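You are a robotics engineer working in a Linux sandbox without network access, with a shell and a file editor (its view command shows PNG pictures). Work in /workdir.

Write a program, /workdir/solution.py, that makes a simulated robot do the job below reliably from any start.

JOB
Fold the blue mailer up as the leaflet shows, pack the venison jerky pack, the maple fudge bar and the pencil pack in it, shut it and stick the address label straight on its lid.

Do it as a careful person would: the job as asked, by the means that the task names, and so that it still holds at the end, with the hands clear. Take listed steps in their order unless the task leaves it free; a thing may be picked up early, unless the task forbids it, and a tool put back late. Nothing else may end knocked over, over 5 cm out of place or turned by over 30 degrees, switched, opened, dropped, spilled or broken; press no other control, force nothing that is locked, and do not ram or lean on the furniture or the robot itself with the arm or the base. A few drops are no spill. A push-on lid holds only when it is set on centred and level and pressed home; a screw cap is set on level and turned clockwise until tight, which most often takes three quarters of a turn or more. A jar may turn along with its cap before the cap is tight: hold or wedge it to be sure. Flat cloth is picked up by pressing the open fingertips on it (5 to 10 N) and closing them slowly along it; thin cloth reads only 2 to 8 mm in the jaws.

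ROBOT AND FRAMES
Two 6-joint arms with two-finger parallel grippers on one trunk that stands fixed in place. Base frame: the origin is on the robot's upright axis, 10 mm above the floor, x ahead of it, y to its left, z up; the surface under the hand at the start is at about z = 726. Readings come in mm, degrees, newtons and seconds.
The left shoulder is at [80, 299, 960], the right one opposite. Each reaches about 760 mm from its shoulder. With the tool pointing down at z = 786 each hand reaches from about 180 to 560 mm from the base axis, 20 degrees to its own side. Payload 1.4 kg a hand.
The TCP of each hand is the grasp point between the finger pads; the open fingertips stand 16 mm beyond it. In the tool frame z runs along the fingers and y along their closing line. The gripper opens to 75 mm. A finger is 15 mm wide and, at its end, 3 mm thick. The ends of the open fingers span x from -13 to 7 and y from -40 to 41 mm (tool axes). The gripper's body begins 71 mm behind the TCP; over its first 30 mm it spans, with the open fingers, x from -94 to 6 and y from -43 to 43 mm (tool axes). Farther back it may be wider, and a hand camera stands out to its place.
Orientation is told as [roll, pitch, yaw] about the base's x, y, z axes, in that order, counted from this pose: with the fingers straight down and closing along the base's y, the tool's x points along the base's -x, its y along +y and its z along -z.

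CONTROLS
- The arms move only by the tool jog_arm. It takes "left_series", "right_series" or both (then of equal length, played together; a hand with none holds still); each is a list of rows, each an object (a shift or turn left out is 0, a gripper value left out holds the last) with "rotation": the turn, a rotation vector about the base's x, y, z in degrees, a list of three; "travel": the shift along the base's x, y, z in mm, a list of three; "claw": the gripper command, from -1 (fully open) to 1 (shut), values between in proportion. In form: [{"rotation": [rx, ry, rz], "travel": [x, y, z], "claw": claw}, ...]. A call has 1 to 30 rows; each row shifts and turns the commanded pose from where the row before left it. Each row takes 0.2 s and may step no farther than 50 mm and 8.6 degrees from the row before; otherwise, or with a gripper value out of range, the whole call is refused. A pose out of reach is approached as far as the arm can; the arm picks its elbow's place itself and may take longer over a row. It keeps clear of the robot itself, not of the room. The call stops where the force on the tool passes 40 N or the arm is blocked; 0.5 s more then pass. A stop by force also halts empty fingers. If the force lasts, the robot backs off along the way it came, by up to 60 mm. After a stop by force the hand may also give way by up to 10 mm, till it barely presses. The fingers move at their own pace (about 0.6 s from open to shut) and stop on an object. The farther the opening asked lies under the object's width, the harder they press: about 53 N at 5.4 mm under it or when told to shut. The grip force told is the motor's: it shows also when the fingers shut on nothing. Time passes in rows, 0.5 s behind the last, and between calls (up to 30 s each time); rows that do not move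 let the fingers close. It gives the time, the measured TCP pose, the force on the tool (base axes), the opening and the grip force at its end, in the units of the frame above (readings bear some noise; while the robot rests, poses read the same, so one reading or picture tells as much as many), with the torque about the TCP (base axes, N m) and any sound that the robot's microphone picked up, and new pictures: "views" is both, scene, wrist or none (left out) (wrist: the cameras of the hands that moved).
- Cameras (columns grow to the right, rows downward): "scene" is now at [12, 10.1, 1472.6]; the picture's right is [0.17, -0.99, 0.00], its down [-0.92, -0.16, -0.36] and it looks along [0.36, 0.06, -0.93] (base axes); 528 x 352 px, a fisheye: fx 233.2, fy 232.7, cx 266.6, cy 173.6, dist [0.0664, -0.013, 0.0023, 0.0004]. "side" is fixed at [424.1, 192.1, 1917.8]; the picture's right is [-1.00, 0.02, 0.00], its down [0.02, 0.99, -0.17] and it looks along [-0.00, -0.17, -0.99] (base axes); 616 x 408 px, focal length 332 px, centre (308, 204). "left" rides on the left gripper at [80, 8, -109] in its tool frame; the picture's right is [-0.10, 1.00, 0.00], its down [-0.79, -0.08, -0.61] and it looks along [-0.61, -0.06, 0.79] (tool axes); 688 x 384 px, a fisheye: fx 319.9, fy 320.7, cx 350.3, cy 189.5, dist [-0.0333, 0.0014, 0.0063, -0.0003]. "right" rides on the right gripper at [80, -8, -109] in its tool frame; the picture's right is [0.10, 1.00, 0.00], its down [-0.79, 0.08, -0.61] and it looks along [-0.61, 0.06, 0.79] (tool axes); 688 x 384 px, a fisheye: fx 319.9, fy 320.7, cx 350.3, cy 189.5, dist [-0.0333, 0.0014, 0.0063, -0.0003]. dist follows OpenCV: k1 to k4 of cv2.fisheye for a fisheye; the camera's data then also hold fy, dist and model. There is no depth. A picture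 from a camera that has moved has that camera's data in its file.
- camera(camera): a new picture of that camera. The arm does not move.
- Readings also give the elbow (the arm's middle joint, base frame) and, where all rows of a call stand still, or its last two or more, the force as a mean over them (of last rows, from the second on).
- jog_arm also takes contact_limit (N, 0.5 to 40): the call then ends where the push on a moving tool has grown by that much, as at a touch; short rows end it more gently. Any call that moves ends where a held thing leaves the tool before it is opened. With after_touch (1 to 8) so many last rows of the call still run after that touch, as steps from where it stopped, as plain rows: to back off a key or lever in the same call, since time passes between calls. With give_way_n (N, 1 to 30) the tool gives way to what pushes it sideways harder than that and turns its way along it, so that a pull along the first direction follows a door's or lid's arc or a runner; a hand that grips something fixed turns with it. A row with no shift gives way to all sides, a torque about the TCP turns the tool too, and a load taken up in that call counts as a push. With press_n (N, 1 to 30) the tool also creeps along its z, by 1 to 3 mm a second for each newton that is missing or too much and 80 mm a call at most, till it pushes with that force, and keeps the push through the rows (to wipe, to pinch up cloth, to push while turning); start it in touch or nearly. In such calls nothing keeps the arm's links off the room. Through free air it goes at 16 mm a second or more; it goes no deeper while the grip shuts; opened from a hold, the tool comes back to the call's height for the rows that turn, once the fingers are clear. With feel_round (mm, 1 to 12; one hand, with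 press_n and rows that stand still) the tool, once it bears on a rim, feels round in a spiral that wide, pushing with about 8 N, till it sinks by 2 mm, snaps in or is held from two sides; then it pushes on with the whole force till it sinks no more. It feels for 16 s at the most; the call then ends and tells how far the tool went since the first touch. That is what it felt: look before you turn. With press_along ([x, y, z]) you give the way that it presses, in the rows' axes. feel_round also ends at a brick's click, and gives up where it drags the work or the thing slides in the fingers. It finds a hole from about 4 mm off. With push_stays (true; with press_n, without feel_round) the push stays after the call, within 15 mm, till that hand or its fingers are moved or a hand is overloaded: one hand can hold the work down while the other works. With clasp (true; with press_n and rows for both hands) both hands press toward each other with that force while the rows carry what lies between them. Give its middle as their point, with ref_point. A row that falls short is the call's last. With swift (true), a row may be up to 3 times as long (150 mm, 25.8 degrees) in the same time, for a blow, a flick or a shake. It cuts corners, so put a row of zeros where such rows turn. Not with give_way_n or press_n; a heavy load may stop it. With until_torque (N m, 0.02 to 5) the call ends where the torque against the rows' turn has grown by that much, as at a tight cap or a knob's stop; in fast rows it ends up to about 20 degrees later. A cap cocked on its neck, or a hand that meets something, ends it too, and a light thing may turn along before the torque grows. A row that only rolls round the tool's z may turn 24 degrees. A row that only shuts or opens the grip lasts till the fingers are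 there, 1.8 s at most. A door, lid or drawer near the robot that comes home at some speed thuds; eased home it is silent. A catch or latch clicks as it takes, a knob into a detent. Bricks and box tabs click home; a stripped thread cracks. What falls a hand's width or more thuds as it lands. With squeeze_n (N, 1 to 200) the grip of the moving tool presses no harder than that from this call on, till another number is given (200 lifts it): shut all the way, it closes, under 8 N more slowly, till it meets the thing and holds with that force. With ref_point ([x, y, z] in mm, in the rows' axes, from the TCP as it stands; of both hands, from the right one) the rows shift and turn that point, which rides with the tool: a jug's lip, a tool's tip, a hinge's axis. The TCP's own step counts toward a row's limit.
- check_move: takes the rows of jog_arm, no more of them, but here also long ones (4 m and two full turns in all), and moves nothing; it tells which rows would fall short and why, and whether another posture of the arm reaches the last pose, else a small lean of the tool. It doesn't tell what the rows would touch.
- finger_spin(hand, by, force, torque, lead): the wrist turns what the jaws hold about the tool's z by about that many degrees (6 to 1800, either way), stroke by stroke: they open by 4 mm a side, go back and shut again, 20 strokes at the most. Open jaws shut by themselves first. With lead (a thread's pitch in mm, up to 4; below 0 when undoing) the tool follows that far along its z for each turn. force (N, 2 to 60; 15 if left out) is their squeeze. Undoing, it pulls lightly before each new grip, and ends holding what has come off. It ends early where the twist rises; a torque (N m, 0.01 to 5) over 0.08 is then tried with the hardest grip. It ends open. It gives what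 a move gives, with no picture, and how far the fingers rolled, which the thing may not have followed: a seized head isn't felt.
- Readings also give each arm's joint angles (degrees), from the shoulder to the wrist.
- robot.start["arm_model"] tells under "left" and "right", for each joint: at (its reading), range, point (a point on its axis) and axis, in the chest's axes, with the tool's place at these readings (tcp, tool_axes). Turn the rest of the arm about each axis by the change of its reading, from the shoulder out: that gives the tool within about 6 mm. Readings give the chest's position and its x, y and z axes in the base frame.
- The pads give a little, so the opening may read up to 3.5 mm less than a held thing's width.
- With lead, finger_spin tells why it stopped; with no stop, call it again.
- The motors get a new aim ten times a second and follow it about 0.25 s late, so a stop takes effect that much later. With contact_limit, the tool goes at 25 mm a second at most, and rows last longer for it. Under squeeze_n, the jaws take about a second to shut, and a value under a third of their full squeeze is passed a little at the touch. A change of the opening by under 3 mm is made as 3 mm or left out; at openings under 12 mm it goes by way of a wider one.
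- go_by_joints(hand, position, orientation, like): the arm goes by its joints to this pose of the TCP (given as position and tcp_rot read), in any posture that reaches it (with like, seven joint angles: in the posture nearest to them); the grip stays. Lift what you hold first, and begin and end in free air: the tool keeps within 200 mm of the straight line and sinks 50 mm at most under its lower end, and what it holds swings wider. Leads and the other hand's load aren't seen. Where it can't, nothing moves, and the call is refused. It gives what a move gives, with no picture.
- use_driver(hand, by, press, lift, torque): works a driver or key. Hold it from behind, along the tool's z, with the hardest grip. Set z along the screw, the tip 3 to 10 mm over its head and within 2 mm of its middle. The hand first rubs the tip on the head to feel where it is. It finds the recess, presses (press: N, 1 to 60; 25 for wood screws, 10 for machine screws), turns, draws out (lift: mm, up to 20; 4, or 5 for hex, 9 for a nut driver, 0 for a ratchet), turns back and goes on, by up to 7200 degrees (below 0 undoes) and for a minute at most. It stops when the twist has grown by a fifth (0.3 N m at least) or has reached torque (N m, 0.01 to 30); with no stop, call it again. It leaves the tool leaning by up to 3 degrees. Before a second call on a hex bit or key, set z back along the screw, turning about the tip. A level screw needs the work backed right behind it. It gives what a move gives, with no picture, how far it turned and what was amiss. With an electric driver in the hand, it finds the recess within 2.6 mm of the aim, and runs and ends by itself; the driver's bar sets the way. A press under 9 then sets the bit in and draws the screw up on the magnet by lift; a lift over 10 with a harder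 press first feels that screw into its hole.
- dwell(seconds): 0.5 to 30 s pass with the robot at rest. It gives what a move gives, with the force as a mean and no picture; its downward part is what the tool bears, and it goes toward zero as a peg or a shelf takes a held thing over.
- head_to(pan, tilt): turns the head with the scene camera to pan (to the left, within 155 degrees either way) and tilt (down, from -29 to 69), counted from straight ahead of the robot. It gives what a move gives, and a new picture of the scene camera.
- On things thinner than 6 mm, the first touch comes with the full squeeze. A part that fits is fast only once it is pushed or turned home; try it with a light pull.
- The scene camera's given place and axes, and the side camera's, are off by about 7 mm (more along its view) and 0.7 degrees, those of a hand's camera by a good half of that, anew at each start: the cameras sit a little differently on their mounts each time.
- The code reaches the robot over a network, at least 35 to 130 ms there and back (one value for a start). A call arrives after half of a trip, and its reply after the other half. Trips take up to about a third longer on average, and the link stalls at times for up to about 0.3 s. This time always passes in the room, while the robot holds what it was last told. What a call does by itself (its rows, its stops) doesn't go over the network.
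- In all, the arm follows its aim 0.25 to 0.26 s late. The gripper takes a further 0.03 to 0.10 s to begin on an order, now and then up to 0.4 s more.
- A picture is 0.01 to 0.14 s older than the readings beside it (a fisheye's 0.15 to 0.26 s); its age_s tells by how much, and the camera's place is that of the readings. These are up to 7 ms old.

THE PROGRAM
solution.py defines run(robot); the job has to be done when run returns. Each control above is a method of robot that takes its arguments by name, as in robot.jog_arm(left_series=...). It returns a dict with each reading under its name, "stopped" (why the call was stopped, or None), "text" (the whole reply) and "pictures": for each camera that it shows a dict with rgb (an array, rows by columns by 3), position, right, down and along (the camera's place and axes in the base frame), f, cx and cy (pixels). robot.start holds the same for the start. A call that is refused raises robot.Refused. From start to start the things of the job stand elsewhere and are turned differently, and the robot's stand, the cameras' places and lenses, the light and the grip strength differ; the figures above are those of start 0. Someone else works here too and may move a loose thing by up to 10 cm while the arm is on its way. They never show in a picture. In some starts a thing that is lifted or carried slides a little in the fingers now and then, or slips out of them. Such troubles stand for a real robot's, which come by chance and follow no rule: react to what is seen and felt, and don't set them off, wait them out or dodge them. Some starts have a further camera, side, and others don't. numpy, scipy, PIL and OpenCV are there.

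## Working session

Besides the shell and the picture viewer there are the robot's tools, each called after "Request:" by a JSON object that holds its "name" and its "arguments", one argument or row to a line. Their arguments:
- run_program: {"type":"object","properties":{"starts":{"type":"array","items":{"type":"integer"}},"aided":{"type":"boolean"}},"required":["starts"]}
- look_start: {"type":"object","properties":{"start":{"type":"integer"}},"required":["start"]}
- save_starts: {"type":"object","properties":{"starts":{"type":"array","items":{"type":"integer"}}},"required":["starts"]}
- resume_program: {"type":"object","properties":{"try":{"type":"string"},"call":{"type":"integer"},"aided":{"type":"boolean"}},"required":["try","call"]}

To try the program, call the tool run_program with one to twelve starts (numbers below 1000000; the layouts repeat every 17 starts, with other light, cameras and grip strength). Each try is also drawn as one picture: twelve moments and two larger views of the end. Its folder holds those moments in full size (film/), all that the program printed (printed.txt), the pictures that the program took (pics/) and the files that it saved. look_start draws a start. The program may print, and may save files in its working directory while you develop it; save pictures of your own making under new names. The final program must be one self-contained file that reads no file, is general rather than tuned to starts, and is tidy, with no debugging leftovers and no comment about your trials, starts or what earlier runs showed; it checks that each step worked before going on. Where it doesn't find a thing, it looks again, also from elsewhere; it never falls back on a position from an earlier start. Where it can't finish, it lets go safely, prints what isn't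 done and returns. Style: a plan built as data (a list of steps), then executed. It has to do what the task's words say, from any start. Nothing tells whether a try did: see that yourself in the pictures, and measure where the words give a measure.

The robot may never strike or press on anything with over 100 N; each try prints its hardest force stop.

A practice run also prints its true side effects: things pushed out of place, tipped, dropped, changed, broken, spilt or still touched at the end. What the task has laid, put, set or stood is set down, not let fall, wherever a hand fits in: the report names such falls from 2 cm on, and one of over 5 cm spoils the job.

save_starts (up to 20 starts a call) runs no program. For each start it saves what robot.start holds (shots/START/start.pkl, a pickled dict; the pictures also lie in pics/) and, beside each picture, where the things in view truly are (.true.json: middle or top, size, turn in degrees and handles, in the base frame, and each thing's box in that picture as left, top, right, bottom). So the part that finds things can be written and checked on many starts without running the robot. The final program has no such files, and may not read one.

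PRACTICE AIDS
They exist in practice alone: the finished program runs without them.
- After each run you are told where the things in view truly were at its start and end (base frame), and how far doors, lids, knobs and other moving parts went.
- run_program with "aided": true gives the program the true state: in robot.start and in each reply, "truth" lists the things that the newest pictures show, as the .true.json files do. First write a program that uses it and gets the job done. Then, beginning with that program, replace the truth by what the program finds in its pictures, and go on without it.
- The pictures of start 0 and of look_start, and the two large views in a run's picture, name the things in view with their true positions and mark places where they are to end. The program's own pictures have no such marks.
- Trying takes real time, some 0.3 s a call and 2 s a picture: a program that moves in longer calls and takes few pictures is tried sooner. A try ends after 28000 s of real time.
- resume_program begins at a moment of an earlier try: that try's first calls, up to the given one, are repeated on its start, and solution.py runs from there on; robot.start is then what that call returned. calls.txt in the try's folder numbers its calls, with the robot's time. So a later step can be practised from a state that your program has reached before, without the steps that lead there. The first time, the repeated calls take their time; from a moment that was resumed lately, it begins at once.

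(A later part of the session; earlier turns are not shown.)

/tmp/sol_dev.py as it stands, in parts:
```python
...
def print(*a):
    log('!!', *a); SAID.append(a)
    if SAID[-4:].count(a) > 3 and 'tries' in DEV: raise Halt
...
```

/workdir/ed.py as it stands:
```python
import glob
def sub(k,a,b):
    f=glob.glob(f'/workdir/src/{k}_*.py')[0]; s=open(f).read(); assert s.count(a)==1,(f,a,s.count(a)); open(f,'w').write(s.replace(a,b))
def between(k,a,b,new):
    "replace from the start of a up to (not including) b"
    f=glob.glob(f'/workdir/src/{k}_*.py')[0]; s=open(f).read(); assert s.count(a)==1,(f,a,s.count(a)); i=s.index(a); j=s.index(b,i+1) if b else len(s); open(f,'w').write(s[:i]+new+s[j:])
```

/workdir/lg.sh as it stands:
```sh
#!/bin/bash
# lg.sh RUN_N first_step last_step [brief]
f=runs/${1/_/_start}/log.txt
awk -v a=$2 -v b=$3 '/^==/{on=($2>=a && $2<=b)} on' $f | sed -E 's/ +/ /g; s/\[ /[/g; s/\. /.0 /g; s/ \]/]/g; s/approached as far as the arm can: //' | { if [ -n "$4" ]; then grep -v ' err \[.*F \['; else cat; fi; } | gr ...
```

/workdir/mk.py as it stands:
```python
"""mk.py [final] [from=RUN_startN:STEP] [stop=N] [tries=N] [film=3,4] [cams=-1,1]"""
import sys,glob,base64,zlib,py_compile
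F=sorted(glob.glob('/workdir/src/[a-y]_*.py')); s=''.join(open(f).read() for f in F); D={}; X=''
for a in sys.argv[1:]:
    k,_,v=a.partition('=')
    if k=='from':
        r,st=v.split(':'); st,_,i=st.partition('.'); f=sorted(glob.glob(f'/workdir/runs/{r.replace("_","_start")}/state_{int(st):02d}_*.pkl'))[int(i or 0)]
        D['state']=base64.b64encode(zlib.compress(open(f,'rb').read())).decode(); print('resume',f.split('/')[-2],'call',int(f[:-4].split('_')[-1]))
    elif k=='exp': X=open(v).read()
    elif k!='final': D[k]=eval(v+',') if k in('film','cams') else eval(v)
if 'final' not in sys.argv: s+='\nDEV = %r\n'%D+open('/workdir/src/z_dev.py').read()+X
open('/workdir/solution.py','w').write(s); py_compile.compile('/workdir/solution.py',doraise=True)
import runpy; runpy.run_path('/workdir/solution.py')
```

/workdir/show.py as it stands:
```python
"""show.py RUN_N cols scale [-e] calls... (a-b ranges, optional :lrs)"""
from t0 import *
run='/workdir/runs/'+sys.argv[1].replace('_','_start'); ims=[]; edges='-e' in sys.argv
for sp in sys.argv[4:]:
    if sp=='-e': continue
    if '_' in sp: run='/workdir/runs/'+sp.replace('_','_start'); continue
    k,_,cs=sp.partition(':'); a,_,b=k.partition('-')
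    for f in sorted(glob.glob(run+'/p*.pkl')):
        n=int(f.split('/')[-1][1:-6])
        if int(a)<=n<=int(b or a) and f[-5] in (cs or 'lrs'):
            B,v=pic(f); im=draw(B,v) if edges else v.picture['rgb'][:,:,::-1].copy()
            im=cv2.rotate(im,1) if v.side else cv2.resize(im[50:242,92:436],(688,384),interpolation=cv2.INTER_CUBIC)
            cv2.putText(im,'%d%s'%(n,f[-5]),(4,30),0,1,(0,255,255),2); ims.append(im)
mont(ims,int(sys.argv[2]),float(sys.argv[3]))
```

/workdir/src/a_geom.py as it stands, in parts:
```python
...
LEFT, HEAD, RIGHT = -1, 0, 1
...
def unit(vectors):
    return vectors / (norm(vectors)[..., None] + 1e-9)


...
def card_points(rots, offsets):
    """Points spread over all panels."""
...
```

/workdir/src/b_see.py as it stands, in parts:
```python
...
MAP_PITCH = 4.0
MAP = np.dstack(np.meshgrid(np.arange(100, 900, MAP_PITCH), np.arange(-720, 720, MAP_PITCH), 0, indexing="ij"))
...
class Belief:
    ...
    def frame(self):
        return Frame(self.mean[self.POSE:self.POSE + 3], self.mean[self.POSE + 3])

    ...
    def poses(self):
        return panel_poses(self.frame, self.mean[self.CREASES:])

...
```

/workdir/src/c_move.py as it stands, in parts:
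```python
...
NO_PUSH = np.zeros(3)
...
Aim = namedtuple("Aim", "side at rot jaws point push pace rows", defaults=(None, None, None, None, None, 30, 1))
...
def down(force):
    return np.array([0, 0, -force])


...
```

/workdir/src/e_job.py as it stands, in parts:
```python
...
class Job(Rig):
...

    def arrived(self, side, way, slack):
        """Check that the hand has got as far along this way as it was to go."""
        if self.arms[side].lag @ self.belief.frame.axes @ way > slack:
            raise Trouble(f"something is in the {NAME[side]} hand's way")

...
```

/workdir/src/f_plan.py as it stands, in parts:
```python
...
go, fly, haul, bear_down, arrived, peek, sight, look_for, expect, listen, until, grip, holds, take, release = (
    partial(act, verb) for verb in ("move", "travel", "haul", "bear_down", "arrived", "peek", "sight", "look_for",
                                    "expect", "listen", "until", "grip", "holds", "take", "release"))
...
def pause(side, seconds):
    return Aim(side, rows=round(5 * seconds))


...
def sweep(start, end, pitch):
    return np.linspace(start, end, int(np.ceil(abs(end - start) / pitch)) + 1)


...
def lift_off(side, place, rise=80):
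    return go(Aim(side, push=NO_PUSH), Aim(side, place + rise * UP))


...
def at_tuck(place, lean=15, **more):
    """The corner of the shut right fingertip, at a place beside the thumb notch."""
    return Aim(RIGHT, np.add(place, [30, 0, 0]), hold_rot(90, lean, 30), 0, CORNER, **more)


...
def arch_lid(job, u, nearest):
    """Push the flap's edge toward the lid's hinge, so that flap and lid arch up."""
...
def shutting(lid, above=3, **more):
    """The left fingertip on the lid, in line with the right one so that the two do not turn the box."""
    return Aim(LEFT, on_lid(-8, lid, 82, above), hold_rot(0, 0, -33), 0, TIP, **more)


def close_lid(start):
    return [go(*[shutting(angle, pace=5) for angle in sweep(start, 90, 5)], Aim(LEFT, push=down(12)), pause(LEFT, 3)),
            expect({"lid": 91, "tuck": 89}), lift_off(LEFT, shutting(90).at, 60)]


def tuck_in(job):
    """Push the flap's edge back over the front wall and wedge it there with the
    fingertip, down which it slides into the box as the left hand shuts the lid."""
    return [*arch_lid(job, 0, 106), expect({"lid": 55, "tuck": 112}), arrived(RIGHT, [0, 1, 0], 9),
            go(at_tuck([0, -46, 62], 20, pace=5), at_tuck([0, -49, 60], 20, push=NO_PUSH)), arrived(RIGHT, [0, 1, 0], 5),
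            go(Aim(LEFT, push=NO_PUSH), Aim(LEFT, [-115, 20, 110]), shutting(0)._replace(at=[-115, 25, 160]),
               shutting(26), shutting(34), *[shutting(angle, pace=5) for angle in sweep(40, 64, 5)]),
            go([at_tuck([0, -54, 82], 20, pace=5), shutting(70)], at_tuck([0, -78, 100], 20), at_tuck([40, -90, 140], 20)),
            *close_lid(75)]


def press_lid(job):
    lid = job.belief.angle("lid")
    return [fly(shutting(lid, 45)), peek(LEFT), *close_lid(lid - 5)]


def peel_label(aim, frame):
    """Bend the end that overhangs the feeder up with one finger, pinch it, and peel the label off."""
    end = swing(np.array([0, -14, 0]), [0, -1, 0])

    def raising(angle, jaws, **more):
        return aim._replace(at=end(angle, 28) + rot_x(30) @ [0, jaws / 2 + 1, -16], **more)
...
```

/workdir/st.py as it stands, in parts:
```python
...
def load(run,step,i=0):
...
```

Request:
{"name": "resume_program", "arguments": {
  "try": "080_start37",
  "call": 406,
  "aided": true
}}

```text
start 37: the program ran to its end; ended at 815 s after 35 calls; force stops 0; side effects: camp box lid is still touched; camp box flap is still touched; camp box front is still touched; picture: runs/081_start37/film.png
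truly, at the start (base frame, mm): blue mailer middle [375.0, 26.0, 742.0], turned -102.0 degrees; venison jerky pack middle [339.0, 407.0, 752.0], turned -55.0 degrees; blue mailer inside top [379.0, 25.0, 743.0], turned -102.0 degrees; maple fudge bar middle [406.0, 450.0, 752.0], turned -57.0 degrees; pencil pack middle [473.0, 494.0, 752.0], turned -59.0 degrees; address label middle [373.0, -387.0, 815.0], turned -59.0 degrees; blue mailer front wall middle [282.0, 47.0, 742.0], turned to 0.0 degrees (shut 90.0, open 0.0); blue mailer right front ear middle [257.0, -72.0, 742.0], turned to -0.0 degrees (shut 90.0, open 0.0); blue mailer right outer wall middle [346.0, -106.0, 742.0], turned to -0.0 degrees (shut 90.0, open 0.0); blue mailer right wall top middle [337.0, -144.0, 742.0], turned to 0.0 degrees (shut 90.0, open 0.0); blue mailer left front ear middle [309.0, 165.0, 742.0], turned to -0.0 degrees (shut 90.0, open 0.0); blue mailer right inner wall middle [329.0, -183.0, 742.0], turned to 0.0 degrees (shut 90.0, open 0.0); blue mailer back wall middle [468.0, 6.0, 742.0], turned to -0.0 degrees (shut 90.0, open 0.0); blue mailer right back ear middle [441.0, -113.0, 742.0], turned to 0.0 degrees (shut 90.0, open 0.0); blue mailer left outer wall middle [404.0, 158.0, 742.0], turned to -0.0 degrees (shut 90.0, open 0.0); treat tray middle [406.0, 450.0, 745.0], turned -57.0 degrees
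truly, at the end (base frame, mm): blue mailer middle [430.0, 21.0, 742.0], turned -90.0 degrees; venison jerky pack middle [437.0, 22.0, 751.0], turned 90.0 degrees; blue mailer inside top [434.0, 21.0, 743.0], turned -90.0 degrees; maple fudge bar middle [436.0, 22.0, 767.0], turned 90.0 degrees; pencil pack middle [434.0, 25.0, 783.0], turned 90.0 degrees; address label middle [373.0, -387.0, 815.0], turned -59.0 degrees; blue mailer lid middle [436.0, 21.0, 836.0], turned to 68.0 degrees (shut 90.0, open 0.0); blue mailer tuck flap middle [383.0, 21.0, 825.0], turned to 113.6 degrees (shut 90.0, open 0.0); blue mailer front wall middle [371.0, 21.0, 778.0], turned to 89.3 degrees (shut 90.0, open 0.0); blue mailer right lid wing middle [426.0, -66.0, 811.0], turned to 88.8 degrees (shut 90.0, open 0.0); blue mailer right front ear middle [398.0, -74.0, 777.0], turned to 89.5 degrees (shut 90.0, open 0.0); blue mailer right wall top middle [431.0, -74.0, 815.0], turned to 90.6 degrees (shut 90.0, open 0.0); blue mailer right inner wall middle [431.0, -70.0, 779.0], turned to 88.9 degrees (shut 90.0, open 0.0); blue mailer left lid wing middle [425.0, 109.0, 811.0], turned to 88.5 degrees (shut 90.0, open 0.0); blue mailer right outer wall middle [431.0, -77.0, 779.0], turned to 89.6 degrees (shut 90.0, open 0.0); blue mailer left wall top middle [429.0, 116.0, 815.0], turned to 93.6 degrees (shut 90.0, open 0.0)
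truly, parts that move: blue mailer front wall turns from 90 (shut) to 0 (open) degrees: 0 at the start, 0 to 144.8 on the way, 89.3 at the end; blue mailer right front ear turns from 90 (shut) to 0 (open) degrees: -0 at the start, -22.5 to 143.3 on the way, 89.5 at the end; blue mailer right outer wall turns from 90 (shut) to 0 (open) degrees: -0 at the start, -0 to 90.3 on the way, 89.6 at the end; blue mailer right wall top turns from 90 (shut) to 0 (open) degrees: 0 at the start, 0 to 99.4 on the way, 90.6 at the end; blue mailer left front ear turns from 90 (shut) to 0 (open) degrees: -0 at the start, -22.5 to 143.7 on the way, 90 at the end; blue mailer right inner wall turns from 90 (shut) to 0 (open) degrees: 0 at the start, 0 to 104.8 on the way, 88.9 at the end; blue mailer back wall turns from 90 (shut) to 0 (open) degrees: -0 at the start, -0 to 91 on the way, 88.8 at the end; blue mailer right back ear turns from 90 (shut) to 0 (open) degrees: 0 at the start, 0 to 145.9 on the way, 89.5 at the end
```

```bash
cd /workdir && sed -E 's/ +/ /g' runs/081_start37/log.txt | cut -c1-140 | tail -42; ls runs/081_start37/*.pkl | xargs -n1 basename | tr '\n' ' '; python3 show.py 081_37 2 1.0 422-423 428-429 440-441
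```

```text
 410 peek [430.4 18.6 740.4 -90.2] err [ 0.4 -2.4 -0.6 -0.2] lwt 90/94 liw 90/86 fit 0.99
 411 t790 l [-92.6 14.2 75.2] err [ 2.4 -0.8 -0.8] F [0.4 1.5 3.1] g 0.0
 412 t791 l [-91.8 14.6 74.1] err [ 3.2 -0.4 -1.9] F [-1.4 3.1 18.7] g 0.0
 413 t792 l [-92.7 13.2 73. ] err [ 2.3 -1.8 -3. ] F [-0.4 0.5 23.1] g 0.0
 414 tf=110 l=48
 415 t800 r [ 30.4 -48.7 81.1] err [ 0.4 -2.2 0.1] F [ 1.5 -5.3 0.1] g 0.0
 416 tf=112
 416 t802 r [ 28.8 -48. 60.8] err [-1.2 1. 0.8] F [0.8 0.1 3.2] g 0.0
 417 l=55
 417 t805 l [ -6.8 17. 142.7] err [ 1.2 1.4 -1.5] F [ 2.3 5.7 -0.5] g 0.0
 418 t807 l [ -5.9 5.3 133.7] err [ 2.1 1.1 -1.8] F [0.6 5.5 0.4] g 0.0
 418 t807 r [ 28.6 -48.5 60.6] err [-1.4 0.5 0.6] F [-0.7 0.4 3.3] g 0.0
lid 55.2 112.3 88.3 88.5 88.8
 421 t808 l [ -6.5 -1.4 129. ] err [ 1.5 0.5 -0.5] F [1.7 5.6 0.2] g 0.0
 421 t808 r [ 28.6 -48.5 60.6] err [-1.4 0.5 0.6] F [ 0.6 -0.6 2.9] g 0.0
lid 55.2 112.3 88.3 88.5 88.8
 424 t809 l [ -4. 0.8 126.2] err [4. 6.4 1.1] F [0.9 5.8 2.4] g 0.0
 424 t809 r [ 28.7 -48.3 60.6] err [-1.3 0.7 0.6] F [0.4 0. 3.4] g 0.0
lid 55.2 112.3 88.3 88.5 88.8
 427 t810 l [ -1.8 2.8 123.6] err [ 6.2 11.8 3.1] F [1. 6.5 2.9] g 0.0
 427 t810 r [ 28.7 -48.3 60.6] err [-1.3 0.7 0.6] F [-0.5 -1.1 3.5] g 0.0
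lid 55.1 112.3 88.3 88.5 88.8
 430 t812 l [ -0.8 3.1 121.8] err [ 7.2 15.1 6.2] F [0.8 6.3 4.2] g 0.0
 430 t812 r [ 28.7 -48.3 60.5] err [-1.3 0.7 0.5] F [ 0.8 -0.7 3. ] g 0.0
lid 55.0 112.5 88.3 88.5 88.8
 433 tf=114
 433 t813 l [ 1. 1.3 118. ] err [ 9. 15.9 7.4] F [0.3 6.8 5. ] g 0.0
 433 t813 r [ 28.7 -48.5 60.5] err [-1.3 0.5 0.5] F [ 1. -0.3 2.6] g 0.0
lid 55.8 114.4 88.3 88.6 88.8
 436 penc[434, 25, 783] y90 t0 veni[437, 22, 751] y90 t0 l=64
 436 t814 l [ -0.9 -6.9 110.8] err [ 7.1 10.1 5.4] F [-0.4 2.8 1.7] g 0.0
 436 t814 r [ 28.7 -48.6 60.4] err [-1.3 0.4 0.4] F [ 0.2 -0.5 3.6] g 0.0
lid 63.8 115.4 88.5 88.7 88.8
 439 l=68 tf=114
 439 t815 l [ -1.6 -10.3 105.4] err [6.4 8.7 5.4] F [-0.7 4. 5.3] g 0.0
 439 t815 r [ 29. -49.2 60.4] err [-1. -0.2 0.4] F [ 0.1 -0.8 4.9] g 0.0
lid 68.0 113.6 88.5 88.8 88.8
p409_l.pkl p410_r.pkl p419_r.pkl p420_l.pkl p422_r.pkl p423_l.pkl p425_r.pkl p426_l.pkl p428_r.pkl p429_l.pkl p431_r.pkl p432_l.pkl p434_r.pkl p435_l.pkl p437_r.pkl p438_l.pkl p440_r.pkl p441_l.pkl 
```

View /workdir/v/a.png

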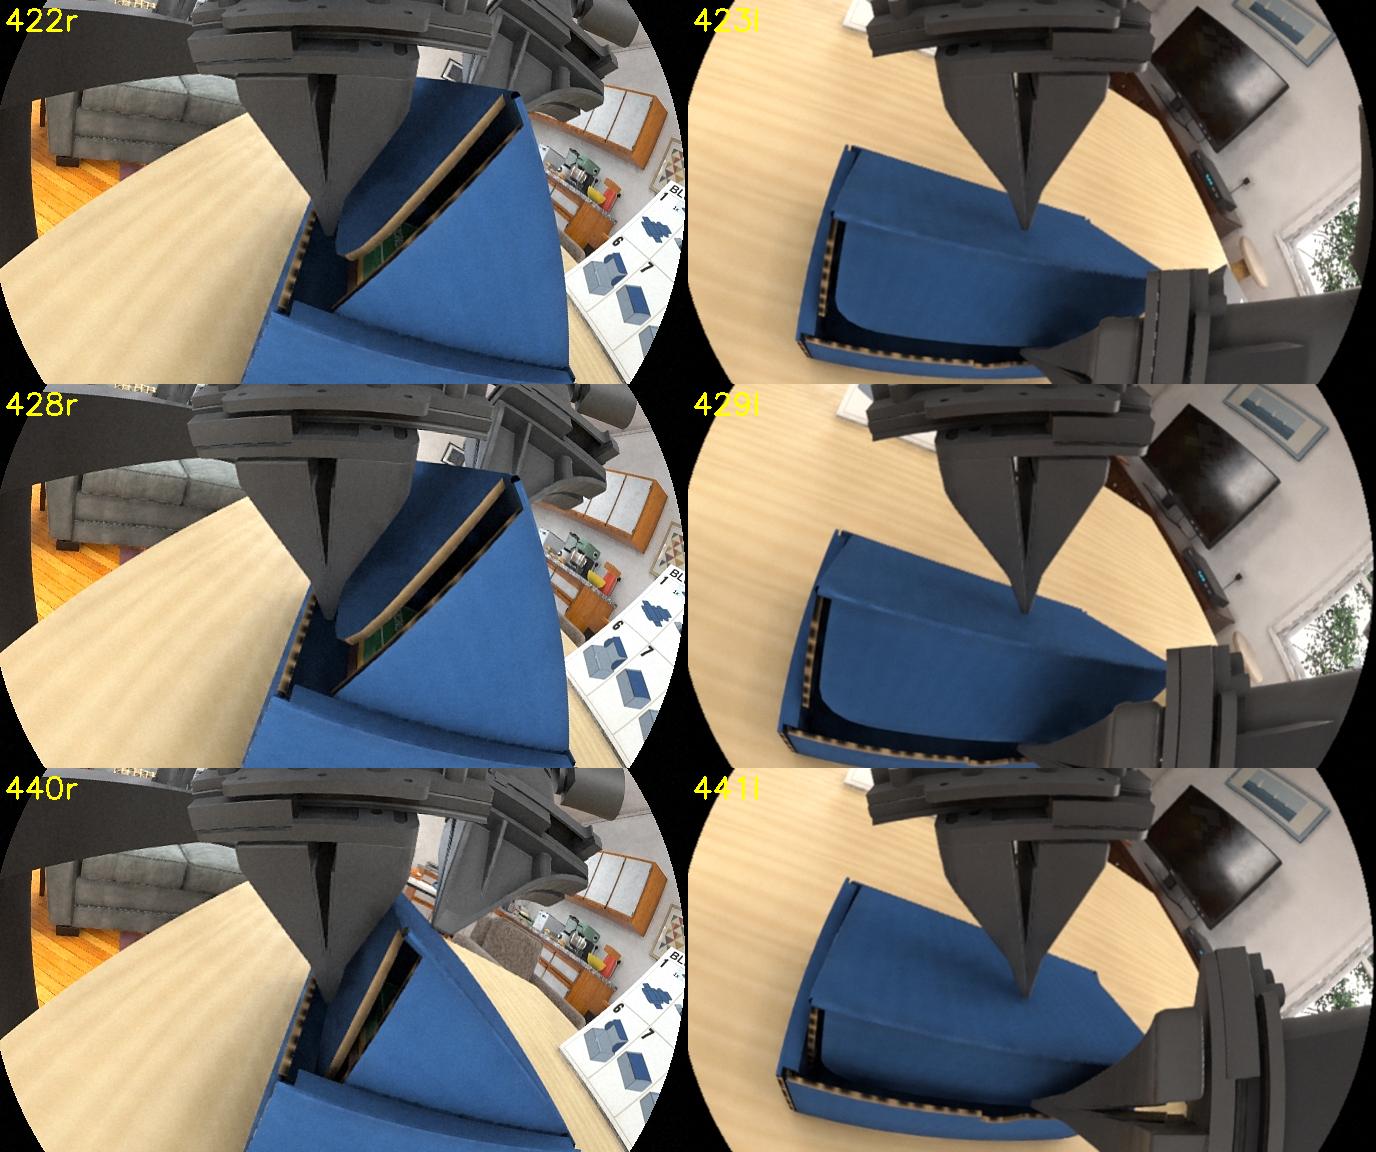

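```bash
cd /workdir && cat > /tmp/e1.py <<'E'
from ed import *
between('f','def close_lid(start):','def press_lid(job):','''def close_lid(start):
    return [go(*[shutting(angle, pace=5) for angle in sweep(start, 90, 5)], Aim(LEFT, push=down(12)), pause(LEFT, 3)),
            expect({"lid": 91, "tuck": 89}), lift_off(LEFT, shutting(90).at, 60)]


def tuck_in(job):
    """Push the flap's edge back over the front wall and wedge it there with the
    fingertip, down which it slides into the box as the left hand presses the lid."""
    way = unit(np.array([0, -1, -3]))

    def has_slid(job):
        return job.has_arrived(LEFT, way, 7)

    return [*arch_lid(job, 0, 106), expect({"lid": 55, "tuck": 112}), arrived(RIGHT, [0, 1, 0], 9),
            go(at_tuck([0, -46, 62], 20, pace=5), at_tuck([0, -49, 60], 20, push=NO_PUSH)), arrived(RIGHT, [0, 1, 0], 5),
            go(Aim(LEFT, push=NO_PUSH), Aim(LEFT, [-115, 20, 110]), shutting(0)._replace(at=[-115, 25, 160]),
               shutting(26), shutting(34), shutting(44, pace=8), shutting(53, pace=4),
               *[shutting(angle, pace=3, push=8 * way) for angle in (58, 62, 66)], pause(LEFT, 0.6)),
            until(has_slid, *[[go(Aim(LEFT, push=force * way, rows=3), pause(LEFT, 0.6))] for force in (12, 16)]),
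            arrived(LEFT, way, 10), expect({"lid": 68}),
            go([at_tuck([0, -54, 82], 20, pace=5), shutting(72, push=down(8))],
               at_tuck([0, -78, 100], 20), at_tuck([40, -90, 140], 20)),
            *close_lid(75)]


''')
sub('e','''    def arrived(self, side, way, slack):
        """Check that the hand has got as far along this way as it was to go."""
        if self.arms[side].lag @ self.belief.frame.axes @ way > slack:
''','''    def has_arrived(self, side, way, slack):
        """Whether the hand has got as far along this way as it was to go."""
        return self.arms[side].lag @ self.belief.frame.axes @ way < slack

    def arrived(self, side, way, slack):
        if not self.has_arrived(side, way, slack):
''')
E
PYTHONPATH=. python3 /tmp/e1.py; grep -n "def press_lid" -B3 src/f_plan.py; python3 mk.py from=080_39:19 stop=21
```

```text
414-            *close_lid(75)]
415-
416-
417:def press_lid(job):
resume 080_start39 call 453
```

```bash
cd /workdir && cat sr.py; python3 sr.py 080 | cut -c1-200 | awk 'NR%3==1' | head -24; sed -n '/^PLATE/,/^def hold_rot/p' src/a_geom.py | head -12; grep -n "def body_gaps" -A8 src/a_geom.py; grep -n "def leeway" -A10 src/b_see.py
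```

```text
"""sr.py RUN: short rows with my model's view of them"""
from st import *
import re,sys
last=None
for f in sorted(glob.glob('runs/%s_start*/text*.txt'%sys.argv[1])):
    t=open(f).read(); m=re.search(r'(\w+) hand out of reach.*?can: row (\d+) \(row \d+: (.*?); short by (.*?) mm and (.*?) d',t)
    if not m: continue
    g=lambda k:eval(re.search(k+r': (\[.*?\]|[\d.]+)',t)[1]); r={k:g(k) for h in ('left','right') for k in (h+'_position',h+'_tcp_rot',h+'_grip_width')}
    s=LEFT if m[1]=='left' else RIGHT; Q={k:inverse(k,*read_pose(r,k))[0] for k in SIDES}; H=hand_balls(round(r[m[1]+'_grip_width'])); B={k:arm_balls(forward(k,Q[k]),hand_balls(round(r[NAME[k]+'_grip_width']))) for k in SIDES}; b=B[s]; p=b[:,:3]
    be=np.maximum(PLATE[0]-p,p-PLATE[1]); d=norm(np.maximum(be,0))+np.minimum(be.max(1),0)-b[:,3]; i=d.argmin()
    key=(f[:16],m[1],m[3][:12],i,tuple(Q[s][[0,3,5]]//15))
    if key in globals().setdefault('seen',set()): continue
    seen.add(key); print(f[14:-4].replace('/text','.'),m[1][0],m[3].replace('the arm ','')[:26],m[4][:-2],m[5][:-2],np.int32(Q[s]).tolist(),str(np.int32(H[i][:3]).tolist()) if i<len(H) else 'link%d'%(i-len(H)),np.int32(p[i]).tolist(),'pl%.0f gap%.0f'%(d[i],gap(B[LEFT],B[RIGHT])))
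39.082 r would meet the robot's bod 5 1 [58, 30, 120, 23, 89, -34] [-76, 41, -90] [191, 19, 853] pl13 gap180
40.131 r would meet the robot's bod 10 2 [31, 16, 150, 10, 91, -91] [-76, 41, -90] [193, -183, 834] pl14 gap251
50.082 r would meet the robot's bod 15 0 [47, 11, 138, 26, 91, -68] [-77, 48, -61] [180, -101, 856] pl9 gap192
PLATE = np.array([[-200, -431, 795], [159, 431, 860]])  # corners of the plate that bears the arms
PEDESTAL = np.array([[0, 255, 860], [118, 345, 990]])  # of the left arm
Posture = namedtuple("Posture", "tcp rot points axes motor")


def shoulder(side):
    return np.array([60.0, -300 * side, 960])


def forward(side, q):
    trunk = rot_z(side * q[0])
    upper = trunk @ rot_y(q[1])
209:def body_gaps(balls):
210-    """How far each ball stays from the robot's body."""
211-    centres = np.c_[balls[:, 0], abs(balls[:, 1]), balls[:, 2]]
212-    beyond = np.array([np.maximum(low - centres, centres - high) for low, high in (PLATE, PEDESTAL)])
213-    return (norm(np.maximum(beyond, 0)) + np.minimum(beyond.max(-1), 0)).min(0) - balls[:, 3]
214-
215-
216-def hold_rot(turn=0.0, front=0.0, right=0.0):
217-    """Tool axes in a work frame: the camera looks from the front at no turn, and
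232:    def leeway(self, side, joints, hand):
233-        """The mm that a posture leaves to the joints' ends and to the robot's body, in truth and as the robot reads it."""
234-        reading = self.to_reading(side, joints, np.zeros(3))
235-        balls = np.vstack([placed(hand, *forward(side, angles)[:2]) for angles in (joints, reading)])
236-        return joint_margin(reading), body_gaps(balls).min() - 3
237-
238-    def place(self, view):
239-        """Put the view's camera where it is believed to be; returns its twist per entry."""
240-        own, twists = self.errors(view.side), np.zeros((6, self.CAMERA))
241-        if view.side == HEAD:
242-            eye, axes = given_pose(view.picture)
```

```bash
cd /workdir && ./lg.sh 080_46 1 2 b | grep -E "==|drag|spare|inspect" | head -24 | cut -c1-90
```

```text
== 1 lift the front wall's edge call 64 t97
 drag to [367.6 -140.0 729.7] -135
 80 inspect 0.97 [332.5 -140.0 729.7 -116.4] err [-2.5 1.0 -2.3 -0.4] fit 0.97
 drag to [370.7 -183.4 729.7] -135
 95 inspect 0.96 [371.5 -176.9 729.7 -130.3] err [-2.5 1.1 -2.3 -0.3] fit 0.95
 spare 19 lying -0
 107 inspect 0.97 [369.7 -176.2 729.7 -130.4] err [-2.3 0.8 -2.3 -0.4] fit 0.95
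== 2 fold the front wall up call 107 t187
 drag to [296.7 -152.3 729.7] -62
 123 inspect 0.97 [294.9 -166.5 729.7 -96.6] err [-3.1 0.5 -2.3 0.4] fit 0.98
 drag to [300.4 -115.3 729.7] -58
 139 inspect 0.97 [304.2 -116.5 729.7 -63.8] err [-2.8 0.5 -2.3 0.2] fit 0.96
 drag to [292.6 -119.9 729.7] -57
 154 inspect 0.96 [288.4 -129.8 729.7 -57.7] err [-2.6 1.2 -1.3 0.3] fit 0.90
 drag to [295.4 -118.7 729.7] -57
 169 inspect 0.97 [292.0 -120.1 729.7 -59.5] err [-2.0 0.9 -2.3 0.5] fit 0.94
 drag to [296.7 -119.3 729.7] -58
 184 inspect 0.97 [291.7 -120.1 729.7 -59.5] err [-2.3 0.9 -1.3 0.5] fit 0.94
 spare -8 lying 10
 204 inspect 0.97 [292.1 -119.8 729.7 -59.5] err [-1.9 1.2 -2.3 0.5] fit 0.93
== 2 fold the front wall up call 204 t374
 drag to [294.3 -116.0 729.7] -57
 219 inspect 0.97 [291.4 -120.3 729.7 -59.3] err [-2.6 0.7 -1.3 -0.3] fit 0.93
 drag to [295.8 -119.1 729.7] -57
```

```bash
cd /workdir && cat st.py; cat > v_.py <<'E'
from st import *
import cv2,glob,pickle
ims=[]
for r in ('080_46','080_40','080_39','080_50'):
    job=load(r,1,0)
    p=pickle.load(open(sorted(glob.glob('runs/%s/p0*_s.pkl'%r.replace('_','_start')))[0],'rb'))
    im=cv2.resize(p['picture']['rgb'][:,:,::-1],(660,440))
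    h=job.clutter.heights
    m=cv2.applyColorMap(np.uint8(np.clip(h,0,255)),cv2.COLORMAP_JET); m[(h==0)&(job.table>0)]=255
    for q in card_points(*job.belief.poses()):
        i,j=np.int32((q-MAP[0,0])[:2]/MAP_PITCH); m[i,j]=0
    m=m[::-1,::-1]; print(MAP[0,0],MAP[-1,-1],m.shape)
    m=cv2.resize(m,(int(440*m.shape[1]/m.shape[0]),440),interpolation=cv2.INTER_NEAREST)
    ims.append(np.hstack([im,m]))
cv2.imwrite('v/a.png',cv2.resize(np.vstack(ims[:3]),None,fx=0.85,fy=0.85))
E
python3 v_.py
```

```text
"""offline job from a saved state"""
import runpy,glob,pickle,numpy as np,os
G={}; exec(compile(open('/workdir/solution.py').read(),'/workdir/solution.py','exec'),G); G['log']=print; G['print']=print; globals().update({k:v for k,v in G.items() if k[:2]!='__'})
def load(run,step,i=0):
    f=sorted(glob.glob(f'/workdir/runs/{run.replace("_","_start")}/state_{step:02d}_*.pkl'))[i]
    J=G['_Job']; job=J.__new__(J); job.belief=Belief(None); job.arms={s:Arm.__new__(Arm) for s in SIDES}; job.views=None
    restore(job,pickle.load(open(f,'rb')))
    def play(rows,**k):
        for row in rows:
            for s,r in row.items(): a=job.arms[s]; a.wanted=r; a.reading=r.reading; a.pose=forward(s,r.reading)[:2]; a.opening=r.jaws; job.trace.append((s,r.reading,a.pose[0]))
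    job.play=play; job.trace=[]; job.peek=job.sight=job.holds=lambda *a:None
    return job
def why(job,acts,frame=None):
    F=frame or job.belief.frame; print(' frame',F.origin,round(F.yaw))
    for side, shapes, tcps, rots, balls, owners in Needs(acts).hands:
        b=placed(balls,F.origin,F.axes); q,m=inverse(side,F.to_base(tcps),F.axes@rots); c=job.clutter.distance(b[:,:3])-b[:,3]; g=body_gaps(b); L=np.array([job.belief.leeway(side,*x) for x in zip(q,shapes)])
        print('  ',side,'margin',round(m.min()),np.int32(q[m.argmin()]),'clutter',round(c.min()),np.int32(balls[c.argmin()]),'body',round(g.min()),np.int32(balls[g.argmin()]),'leeway',L.min(0))
def dry(k,step,i=0):
    os.system(f'rm -f /workdir/runs/dry_start0; ln -s /tmp/dry/{k} /workdir/runs/dry_start0'); j=load('dry_0',step,i); os.remove('/workdir/runs/dry_start0'); return jTraceback (most recent call last):
  File "/workdir/v_.py", line 9, in <module>
    m=cv2.applyColorMap(np.uint8(np.clip(h,0,255)),cv2.COLORMAP_JET); m[(h==0)&(job.table>0)]=255
                                                                        ~~~~~~^^~~~~~~~~~~~~
ValueError: operands could not be broadcast together with shapes (200,360) (27,1,2) 
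```

View /workdir/v/a.png

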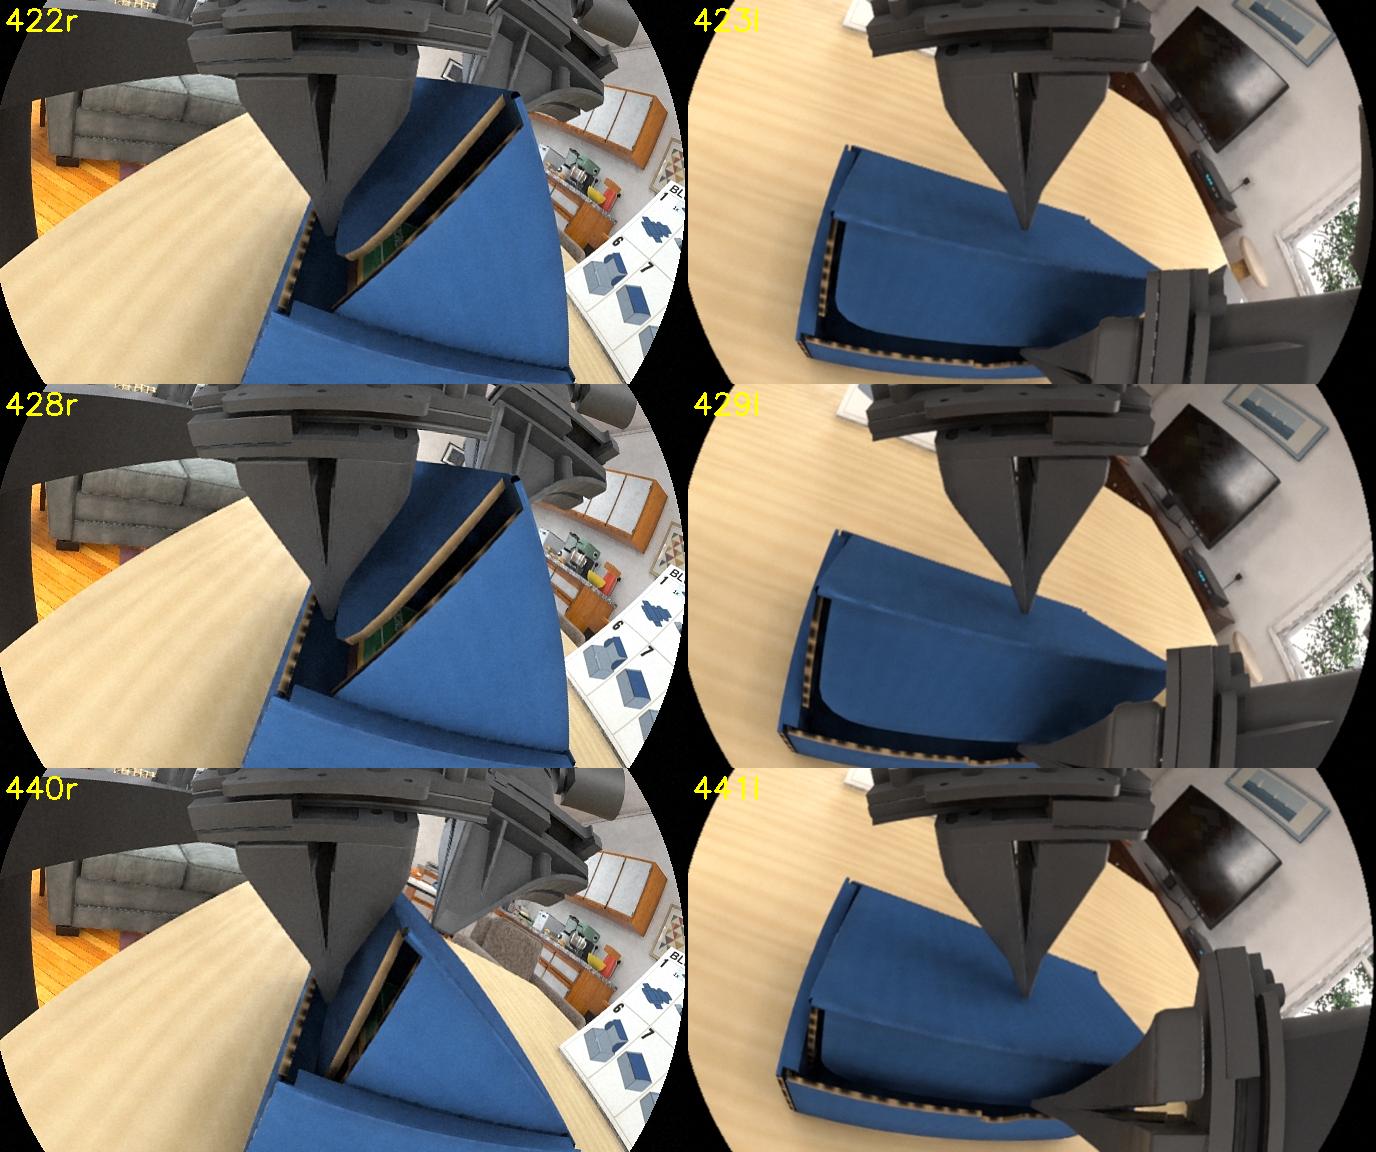

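```bash
cd /workdir && sed -i 's/m\[(h==0)&(job.table>0)\]=255/m[h==0]=255/; s/ims\[:3\]/ims[:2]/; s/fx=0.85,fy=0.85/fx=0.8,fy=0.8/' v_.py && python3 v_.py | tail -1 && sed -n '/^def table_layout/,/^def pack_colour/p' src/d_things.py
```

```text
[ 100. -720.    0.] [896. 716.   0.] (200, 360, 3)
def table_layout(view, belief):
    """The outline of the table's top, and all that is on it but the mailer."""
    rgb, shown = view.from_above(view.rgb, belief.table)
    card = grown(view.from_above(np.uint8(view.outline_mask(*belief.poses())), belief.table)[0], 3)
    shown &= ~card
    hue, saturation, value = hsv(rgb)
    beside = grown(card, 10) & shown
    value, saturation = value / np.median(value[beside]), saturation / np.median(saturation[beside])
    wood = shown & (abs(hue - np.median(hue[beside])) < 20) & (abs(saturation - 1.1) < 0.55) & (value > 0.72)
    white = shown & (saturation < 1) & (value > 0.9)
    top = filled(patches(grown(grown(wood | white | card, -6), 6))[0] & ~card)
    things = grown(grown(shown & ~wood & top, -1), 1)
    grey = (value < 0.8) & (np.ptp(rgb, axis=-1) < 0.3 * rgb.max(-1) + 5)
    feeder = filled(patches(grown(grown(things & grey & (MAP[..., 0] < 650), -2), 2))[0])
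    label = find_label(view, belief.table + LABEL_LEVEL, grown(feeder, 15))
    if label:
        feeder |= region(label, *FEEDER)
    things &= ~grown(feeder, 4)
    printed = grown(things & (rgb.min(-1) < 0.8 * np.median(rgb.min(-1)[beside])) & grown(top, -5), -1)
    heights = FEEDER_HEIGHT * feeder
    for patch in patches(things & grown(printed, 24)):  # white that is far from any print is glare
        if (patch & printed).sum() > 120:
            upright = patch[-10:].any()  # what stands up hides the table behind it
            heights = np.maximum(heights, 260 * filled(patch) if upright else TRAY_HEIGHT * filled(patch & grown(printed, 12)))
    return cv2.convexHull(np.float32(MAP[top][:, :2])), Clutter(heights, belief.table)


def within(outline, point):
    """How far a point lies inside an outline."""
    return cv2.pointPolygonTest(outline, (float(point[0]), float(point[1])), True)


def pack_colour(view, pack, share=1.0):
```

View /workdir/v/a.png

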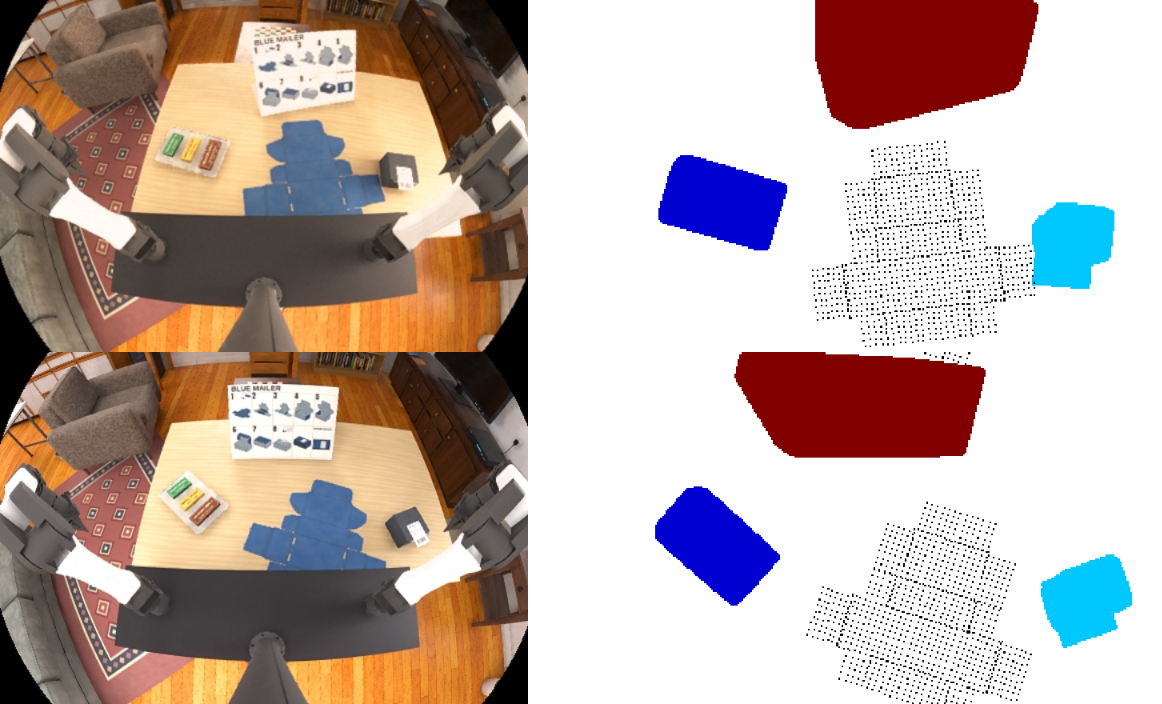

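```bash
cd /workdir && ls -t exp | head -5; cat exp/$(ls -t exp | sed -n 2p) | head -50; ls runs/079_start3; for f in runs/080_start39/text082.txt runs/080_start50/text082.txt; do grep -o "out of reach.*" $f | cut -c1-200; done; ./lg.sh 080_39 1 2 | cut -c1-120 | head -48
```

```text
t1.py
x2.py
x1.py
c1.py
state.py

def experiment(job):
    job.call("dwell",seconds=.5); rng=np.random.default_rng(1); out=[]
    G=Frame([400,0,job.belief.table],-90)
    for k in range(14):
        try:
            job.travel(Aim(LEFT,[-260,0,160],hold_rot(0),0,TIP),frame=G)
            job.travel(Aim(RIGHT,[60,0,130],hold_rot(rng.uniform(-90,90),rng.uniform(0,40),rng.uniform(-5,30)),rng.choice([0,60]),TIP),frame=G)
            job.travel(Aim(LEFT,[-240,0,130],hold_rot(rng.uniform(-90,90),rng.uniform(0,40),-rng.uniform(-5,30)),rng.choice([0,60]),TIP),frame=G)
        except Trouble as e: log(e); continue
        for j in range(10):
            d=job.arms[RIGHT].pose[0]+rng.uniform([-90,0,-70],[70,0,90])-job.arms[LEFT].pose[0]
            r=job.robot.check_move(left_series=[{'travel':list(d*0.13)}]+[{'travel':list(d*0.03)}]*29)
            out.append((job.arms[LEFT].pose,job.arms[RIGHT].pose,job.arms[LEFT].opening,job.arms[RIGHT].opening,d,r['text']))
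    pickle.dump(out,open('probe.pkl','wb'))
    job.travel(Aim(LEFT,[-260,0,160],hold_rot(0),0,TIP),frame=G)
    a=job.arms[LEFT]
    for d in ([0,0,12],[8,0,-6],[0,0,1]):
        job.call('jog_arm',left_series=[{'travel':d}]); log('before',a.pose[0]-a.sent[0])
        r=job.call('go_by_joints',hand='left',position=list(a.sent[0]),orientation=list(Rotation.from_matrix(a.sent[1]@TOOL_DOWN).as_euler('xyz',degrees=True)))
        log('after',job.t,a.pose[0]-a.sent[0],to_rotvec(a.pose[1]@a.sent[1].T))
        for z in (20,-20,-20,20):
            job.call('jog_arm',left_series=[{'travel':[0,0,z/2]}]*2); log('   ',a.pose[0]-a.sent[0])
calls.txt
film
film.png
out.pkl
pics
printed.txt
solution.py
out of reach, approached as far as the arm can: row 7 (row 7: the arm would meet the robot's body; short by 5.0 mm and 1.0 degrees)
out of reach, approached as far as the arm can: row 1 (row 1: the arm would meet the robot's body; short by 15.0 mm and 0.0 degrees)
== 1 lift the front wall's edge call 64 t95
 drag to [356.7 16.4 740.6] -83
 68 peek [337.9 -24.0 740.6 -73.0] err [-1.1 1.0 -1.4 0.0] fit 0.83
 69 t109 l [-151.5 -0.8 5.8] err [-1.5 -0.8 -2.2] F [-0.8 -0.3 1.0] g 0.0
 69 t109 r [149.4 -0.9 8.7] err [-0.6 -0.9 0.7] F [0.4 0.1 1.9] g 0.0
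 70 blue[351, 10, 743] y-82 t0
 70 t114 l [-187.7 65.0 0.7] err [-2.1 0.6 -7.3] F [-1.8 4.8 11.3] g 0.0
 70 t114 r [105.3 2.4 0.9] err [-3.0 -2.0 -7.1] F [-2.3 3.1 2.7] g 0.0
 71 t115 l [-187.1 64.9 42.6] err [-1.5 0.5 -10.4] F [1.3 2.5 -2.4] g 0.0
 71 t115 r [108.9 2.9 43.9] err [0.6 -1.4 -9.1] F [-0.2 0.2 -2.2] g 0.0
 79 inspect 0.96 [350.3 10.4 740.6 -81.4] err [-0.7 0.4 -1.4 0.6] fit 0.98
 spare 12 lying 34
 81 peek [350.2 14.3 740.6 -81.4] err [-0.8 4.3 -1.4 0.6] fit 0.82
 82 ["right hand out of reach, row 7 (row 7: the arm would meet the robot's body; short by 5.0 mm and 1.0 degrees)"]
 82 t130 r [55.1 -63.8 4.1] err [0.1 -2.8 1.6] F [-1.7 2.7 25.1] g 74.4
 83 blue[349, 10, 743] y-82 t0 fw=4
 83 t135 r [56.6 -63.2 3.1] err [1.6 -4.2 0.6] F [-2.6 -4.4 24.7] g 65.2
 84 fw=37
 84 t141 r [58.7 -61.4 4.7] err [3.7 -2.4 2.2] F [-0.8 -1.8 18.8] g 65.0
 85 fw=13
 85 t144 r [57.1 -65.6 53.8] err [2.1 -0.6 1.3] F [-0.7 1.3 -2.0] g 75.0
!! settle right 87 [-0.0 1.6 0.2]
 92 inspect 0.96 [348.9 10.3 740.6 -81.5] err [-0.1 0.3 -1.4 0.5] fit 0.98
== 2 fold the front wall up call 92 t150
 spare 14 lying 35
 96 peek [349.0 11.9 740.6 -81.6] err [-0.0 1.9 -1.4 0.4] fit 0.90
 97 t158 l [-39.4 44.0 3.5] err [-1.4 -1.0 0.5] F [-0.7 -3.0 4.7] g 0.0
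 98 t159 l [-38.6 43.6 2.4] err [-0.6 -1.4 -0.6] F [-4.1 -0.2 25.2] g 0.0
 99 t160 l [-39.6 42.9 0.4] err [-1.6 -2.1 -2.6] F [-3.1 -0.0 25.9] g 0.0
 100 blue[350, 9, 743] y-81 t0 fw=85
 101 fw=91
 101 t167 r [70.4 -58.2 57.1] err [0.4 1.8 0.6] F [0.7 -8.1 -0.9] g 75.0
 102 blue[354, 8, 743] y-79 t0 rfe=-9 fw=140 lfe=-9
 103 t175 r [70.2 -21.6 25.4] err [0.2 -18.6 5.2] F [0.5 -6.3 12.9] g 75.0
 104 rfe=-1 fw=81 lfe=-1
 104 t177 r [69.6 -74.9 111.8] err [-0.4 -0.6 1.4] F [0.6 -0.6 -2.2] g 75.0
 105 t178 l [-37.6 44.9 84.2] err [0.4 -0.1 1.2] F [-0.2 1.0 -2.2] g 0.0
 111 inspect 0.94 [355.4 10.0 740.6 -78.8] err [1.4 2.0 -1.4 0.2] rfe -35/-1 fit 0.91
== 2 fold the front wall up call 111 t185
 spare 62 lying 31
 115 peek [354.5 10.0 740.6 -78.8] err [0.5 2.0 -1.4 0.2] rfe -35/-1 fit 0.90
 116 t193 l [-37.2 43.8 3.0] err [0.8 -1.2 0.0] F [-1.6 -0.8 6.5] g 0.0
 117 t194 l [-37.2 45.0 1.8] err [0.8 -0.0 -1.2] F [-3.4 -1.6 26.3] g 0.0
 118 t195 l [-37.8 44.1 1.1] err [0.2 -0.9 -1.9] F [-4.7 -0.4 26.5] g 0.0
 119 fw=105
 119 t200 r [68.7 -47.6 57.3] err [-1.3 12.4 0.8] F [0.7 -5.6 0.2] g 75.0
 120 rfe=-68 fw=158 lfe=-68
 121 t208 r [63.5 -4.9 24.5] err [-6.5 -1.9 4.3] F [0.3 -1.9 9.9] g 75.0
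```

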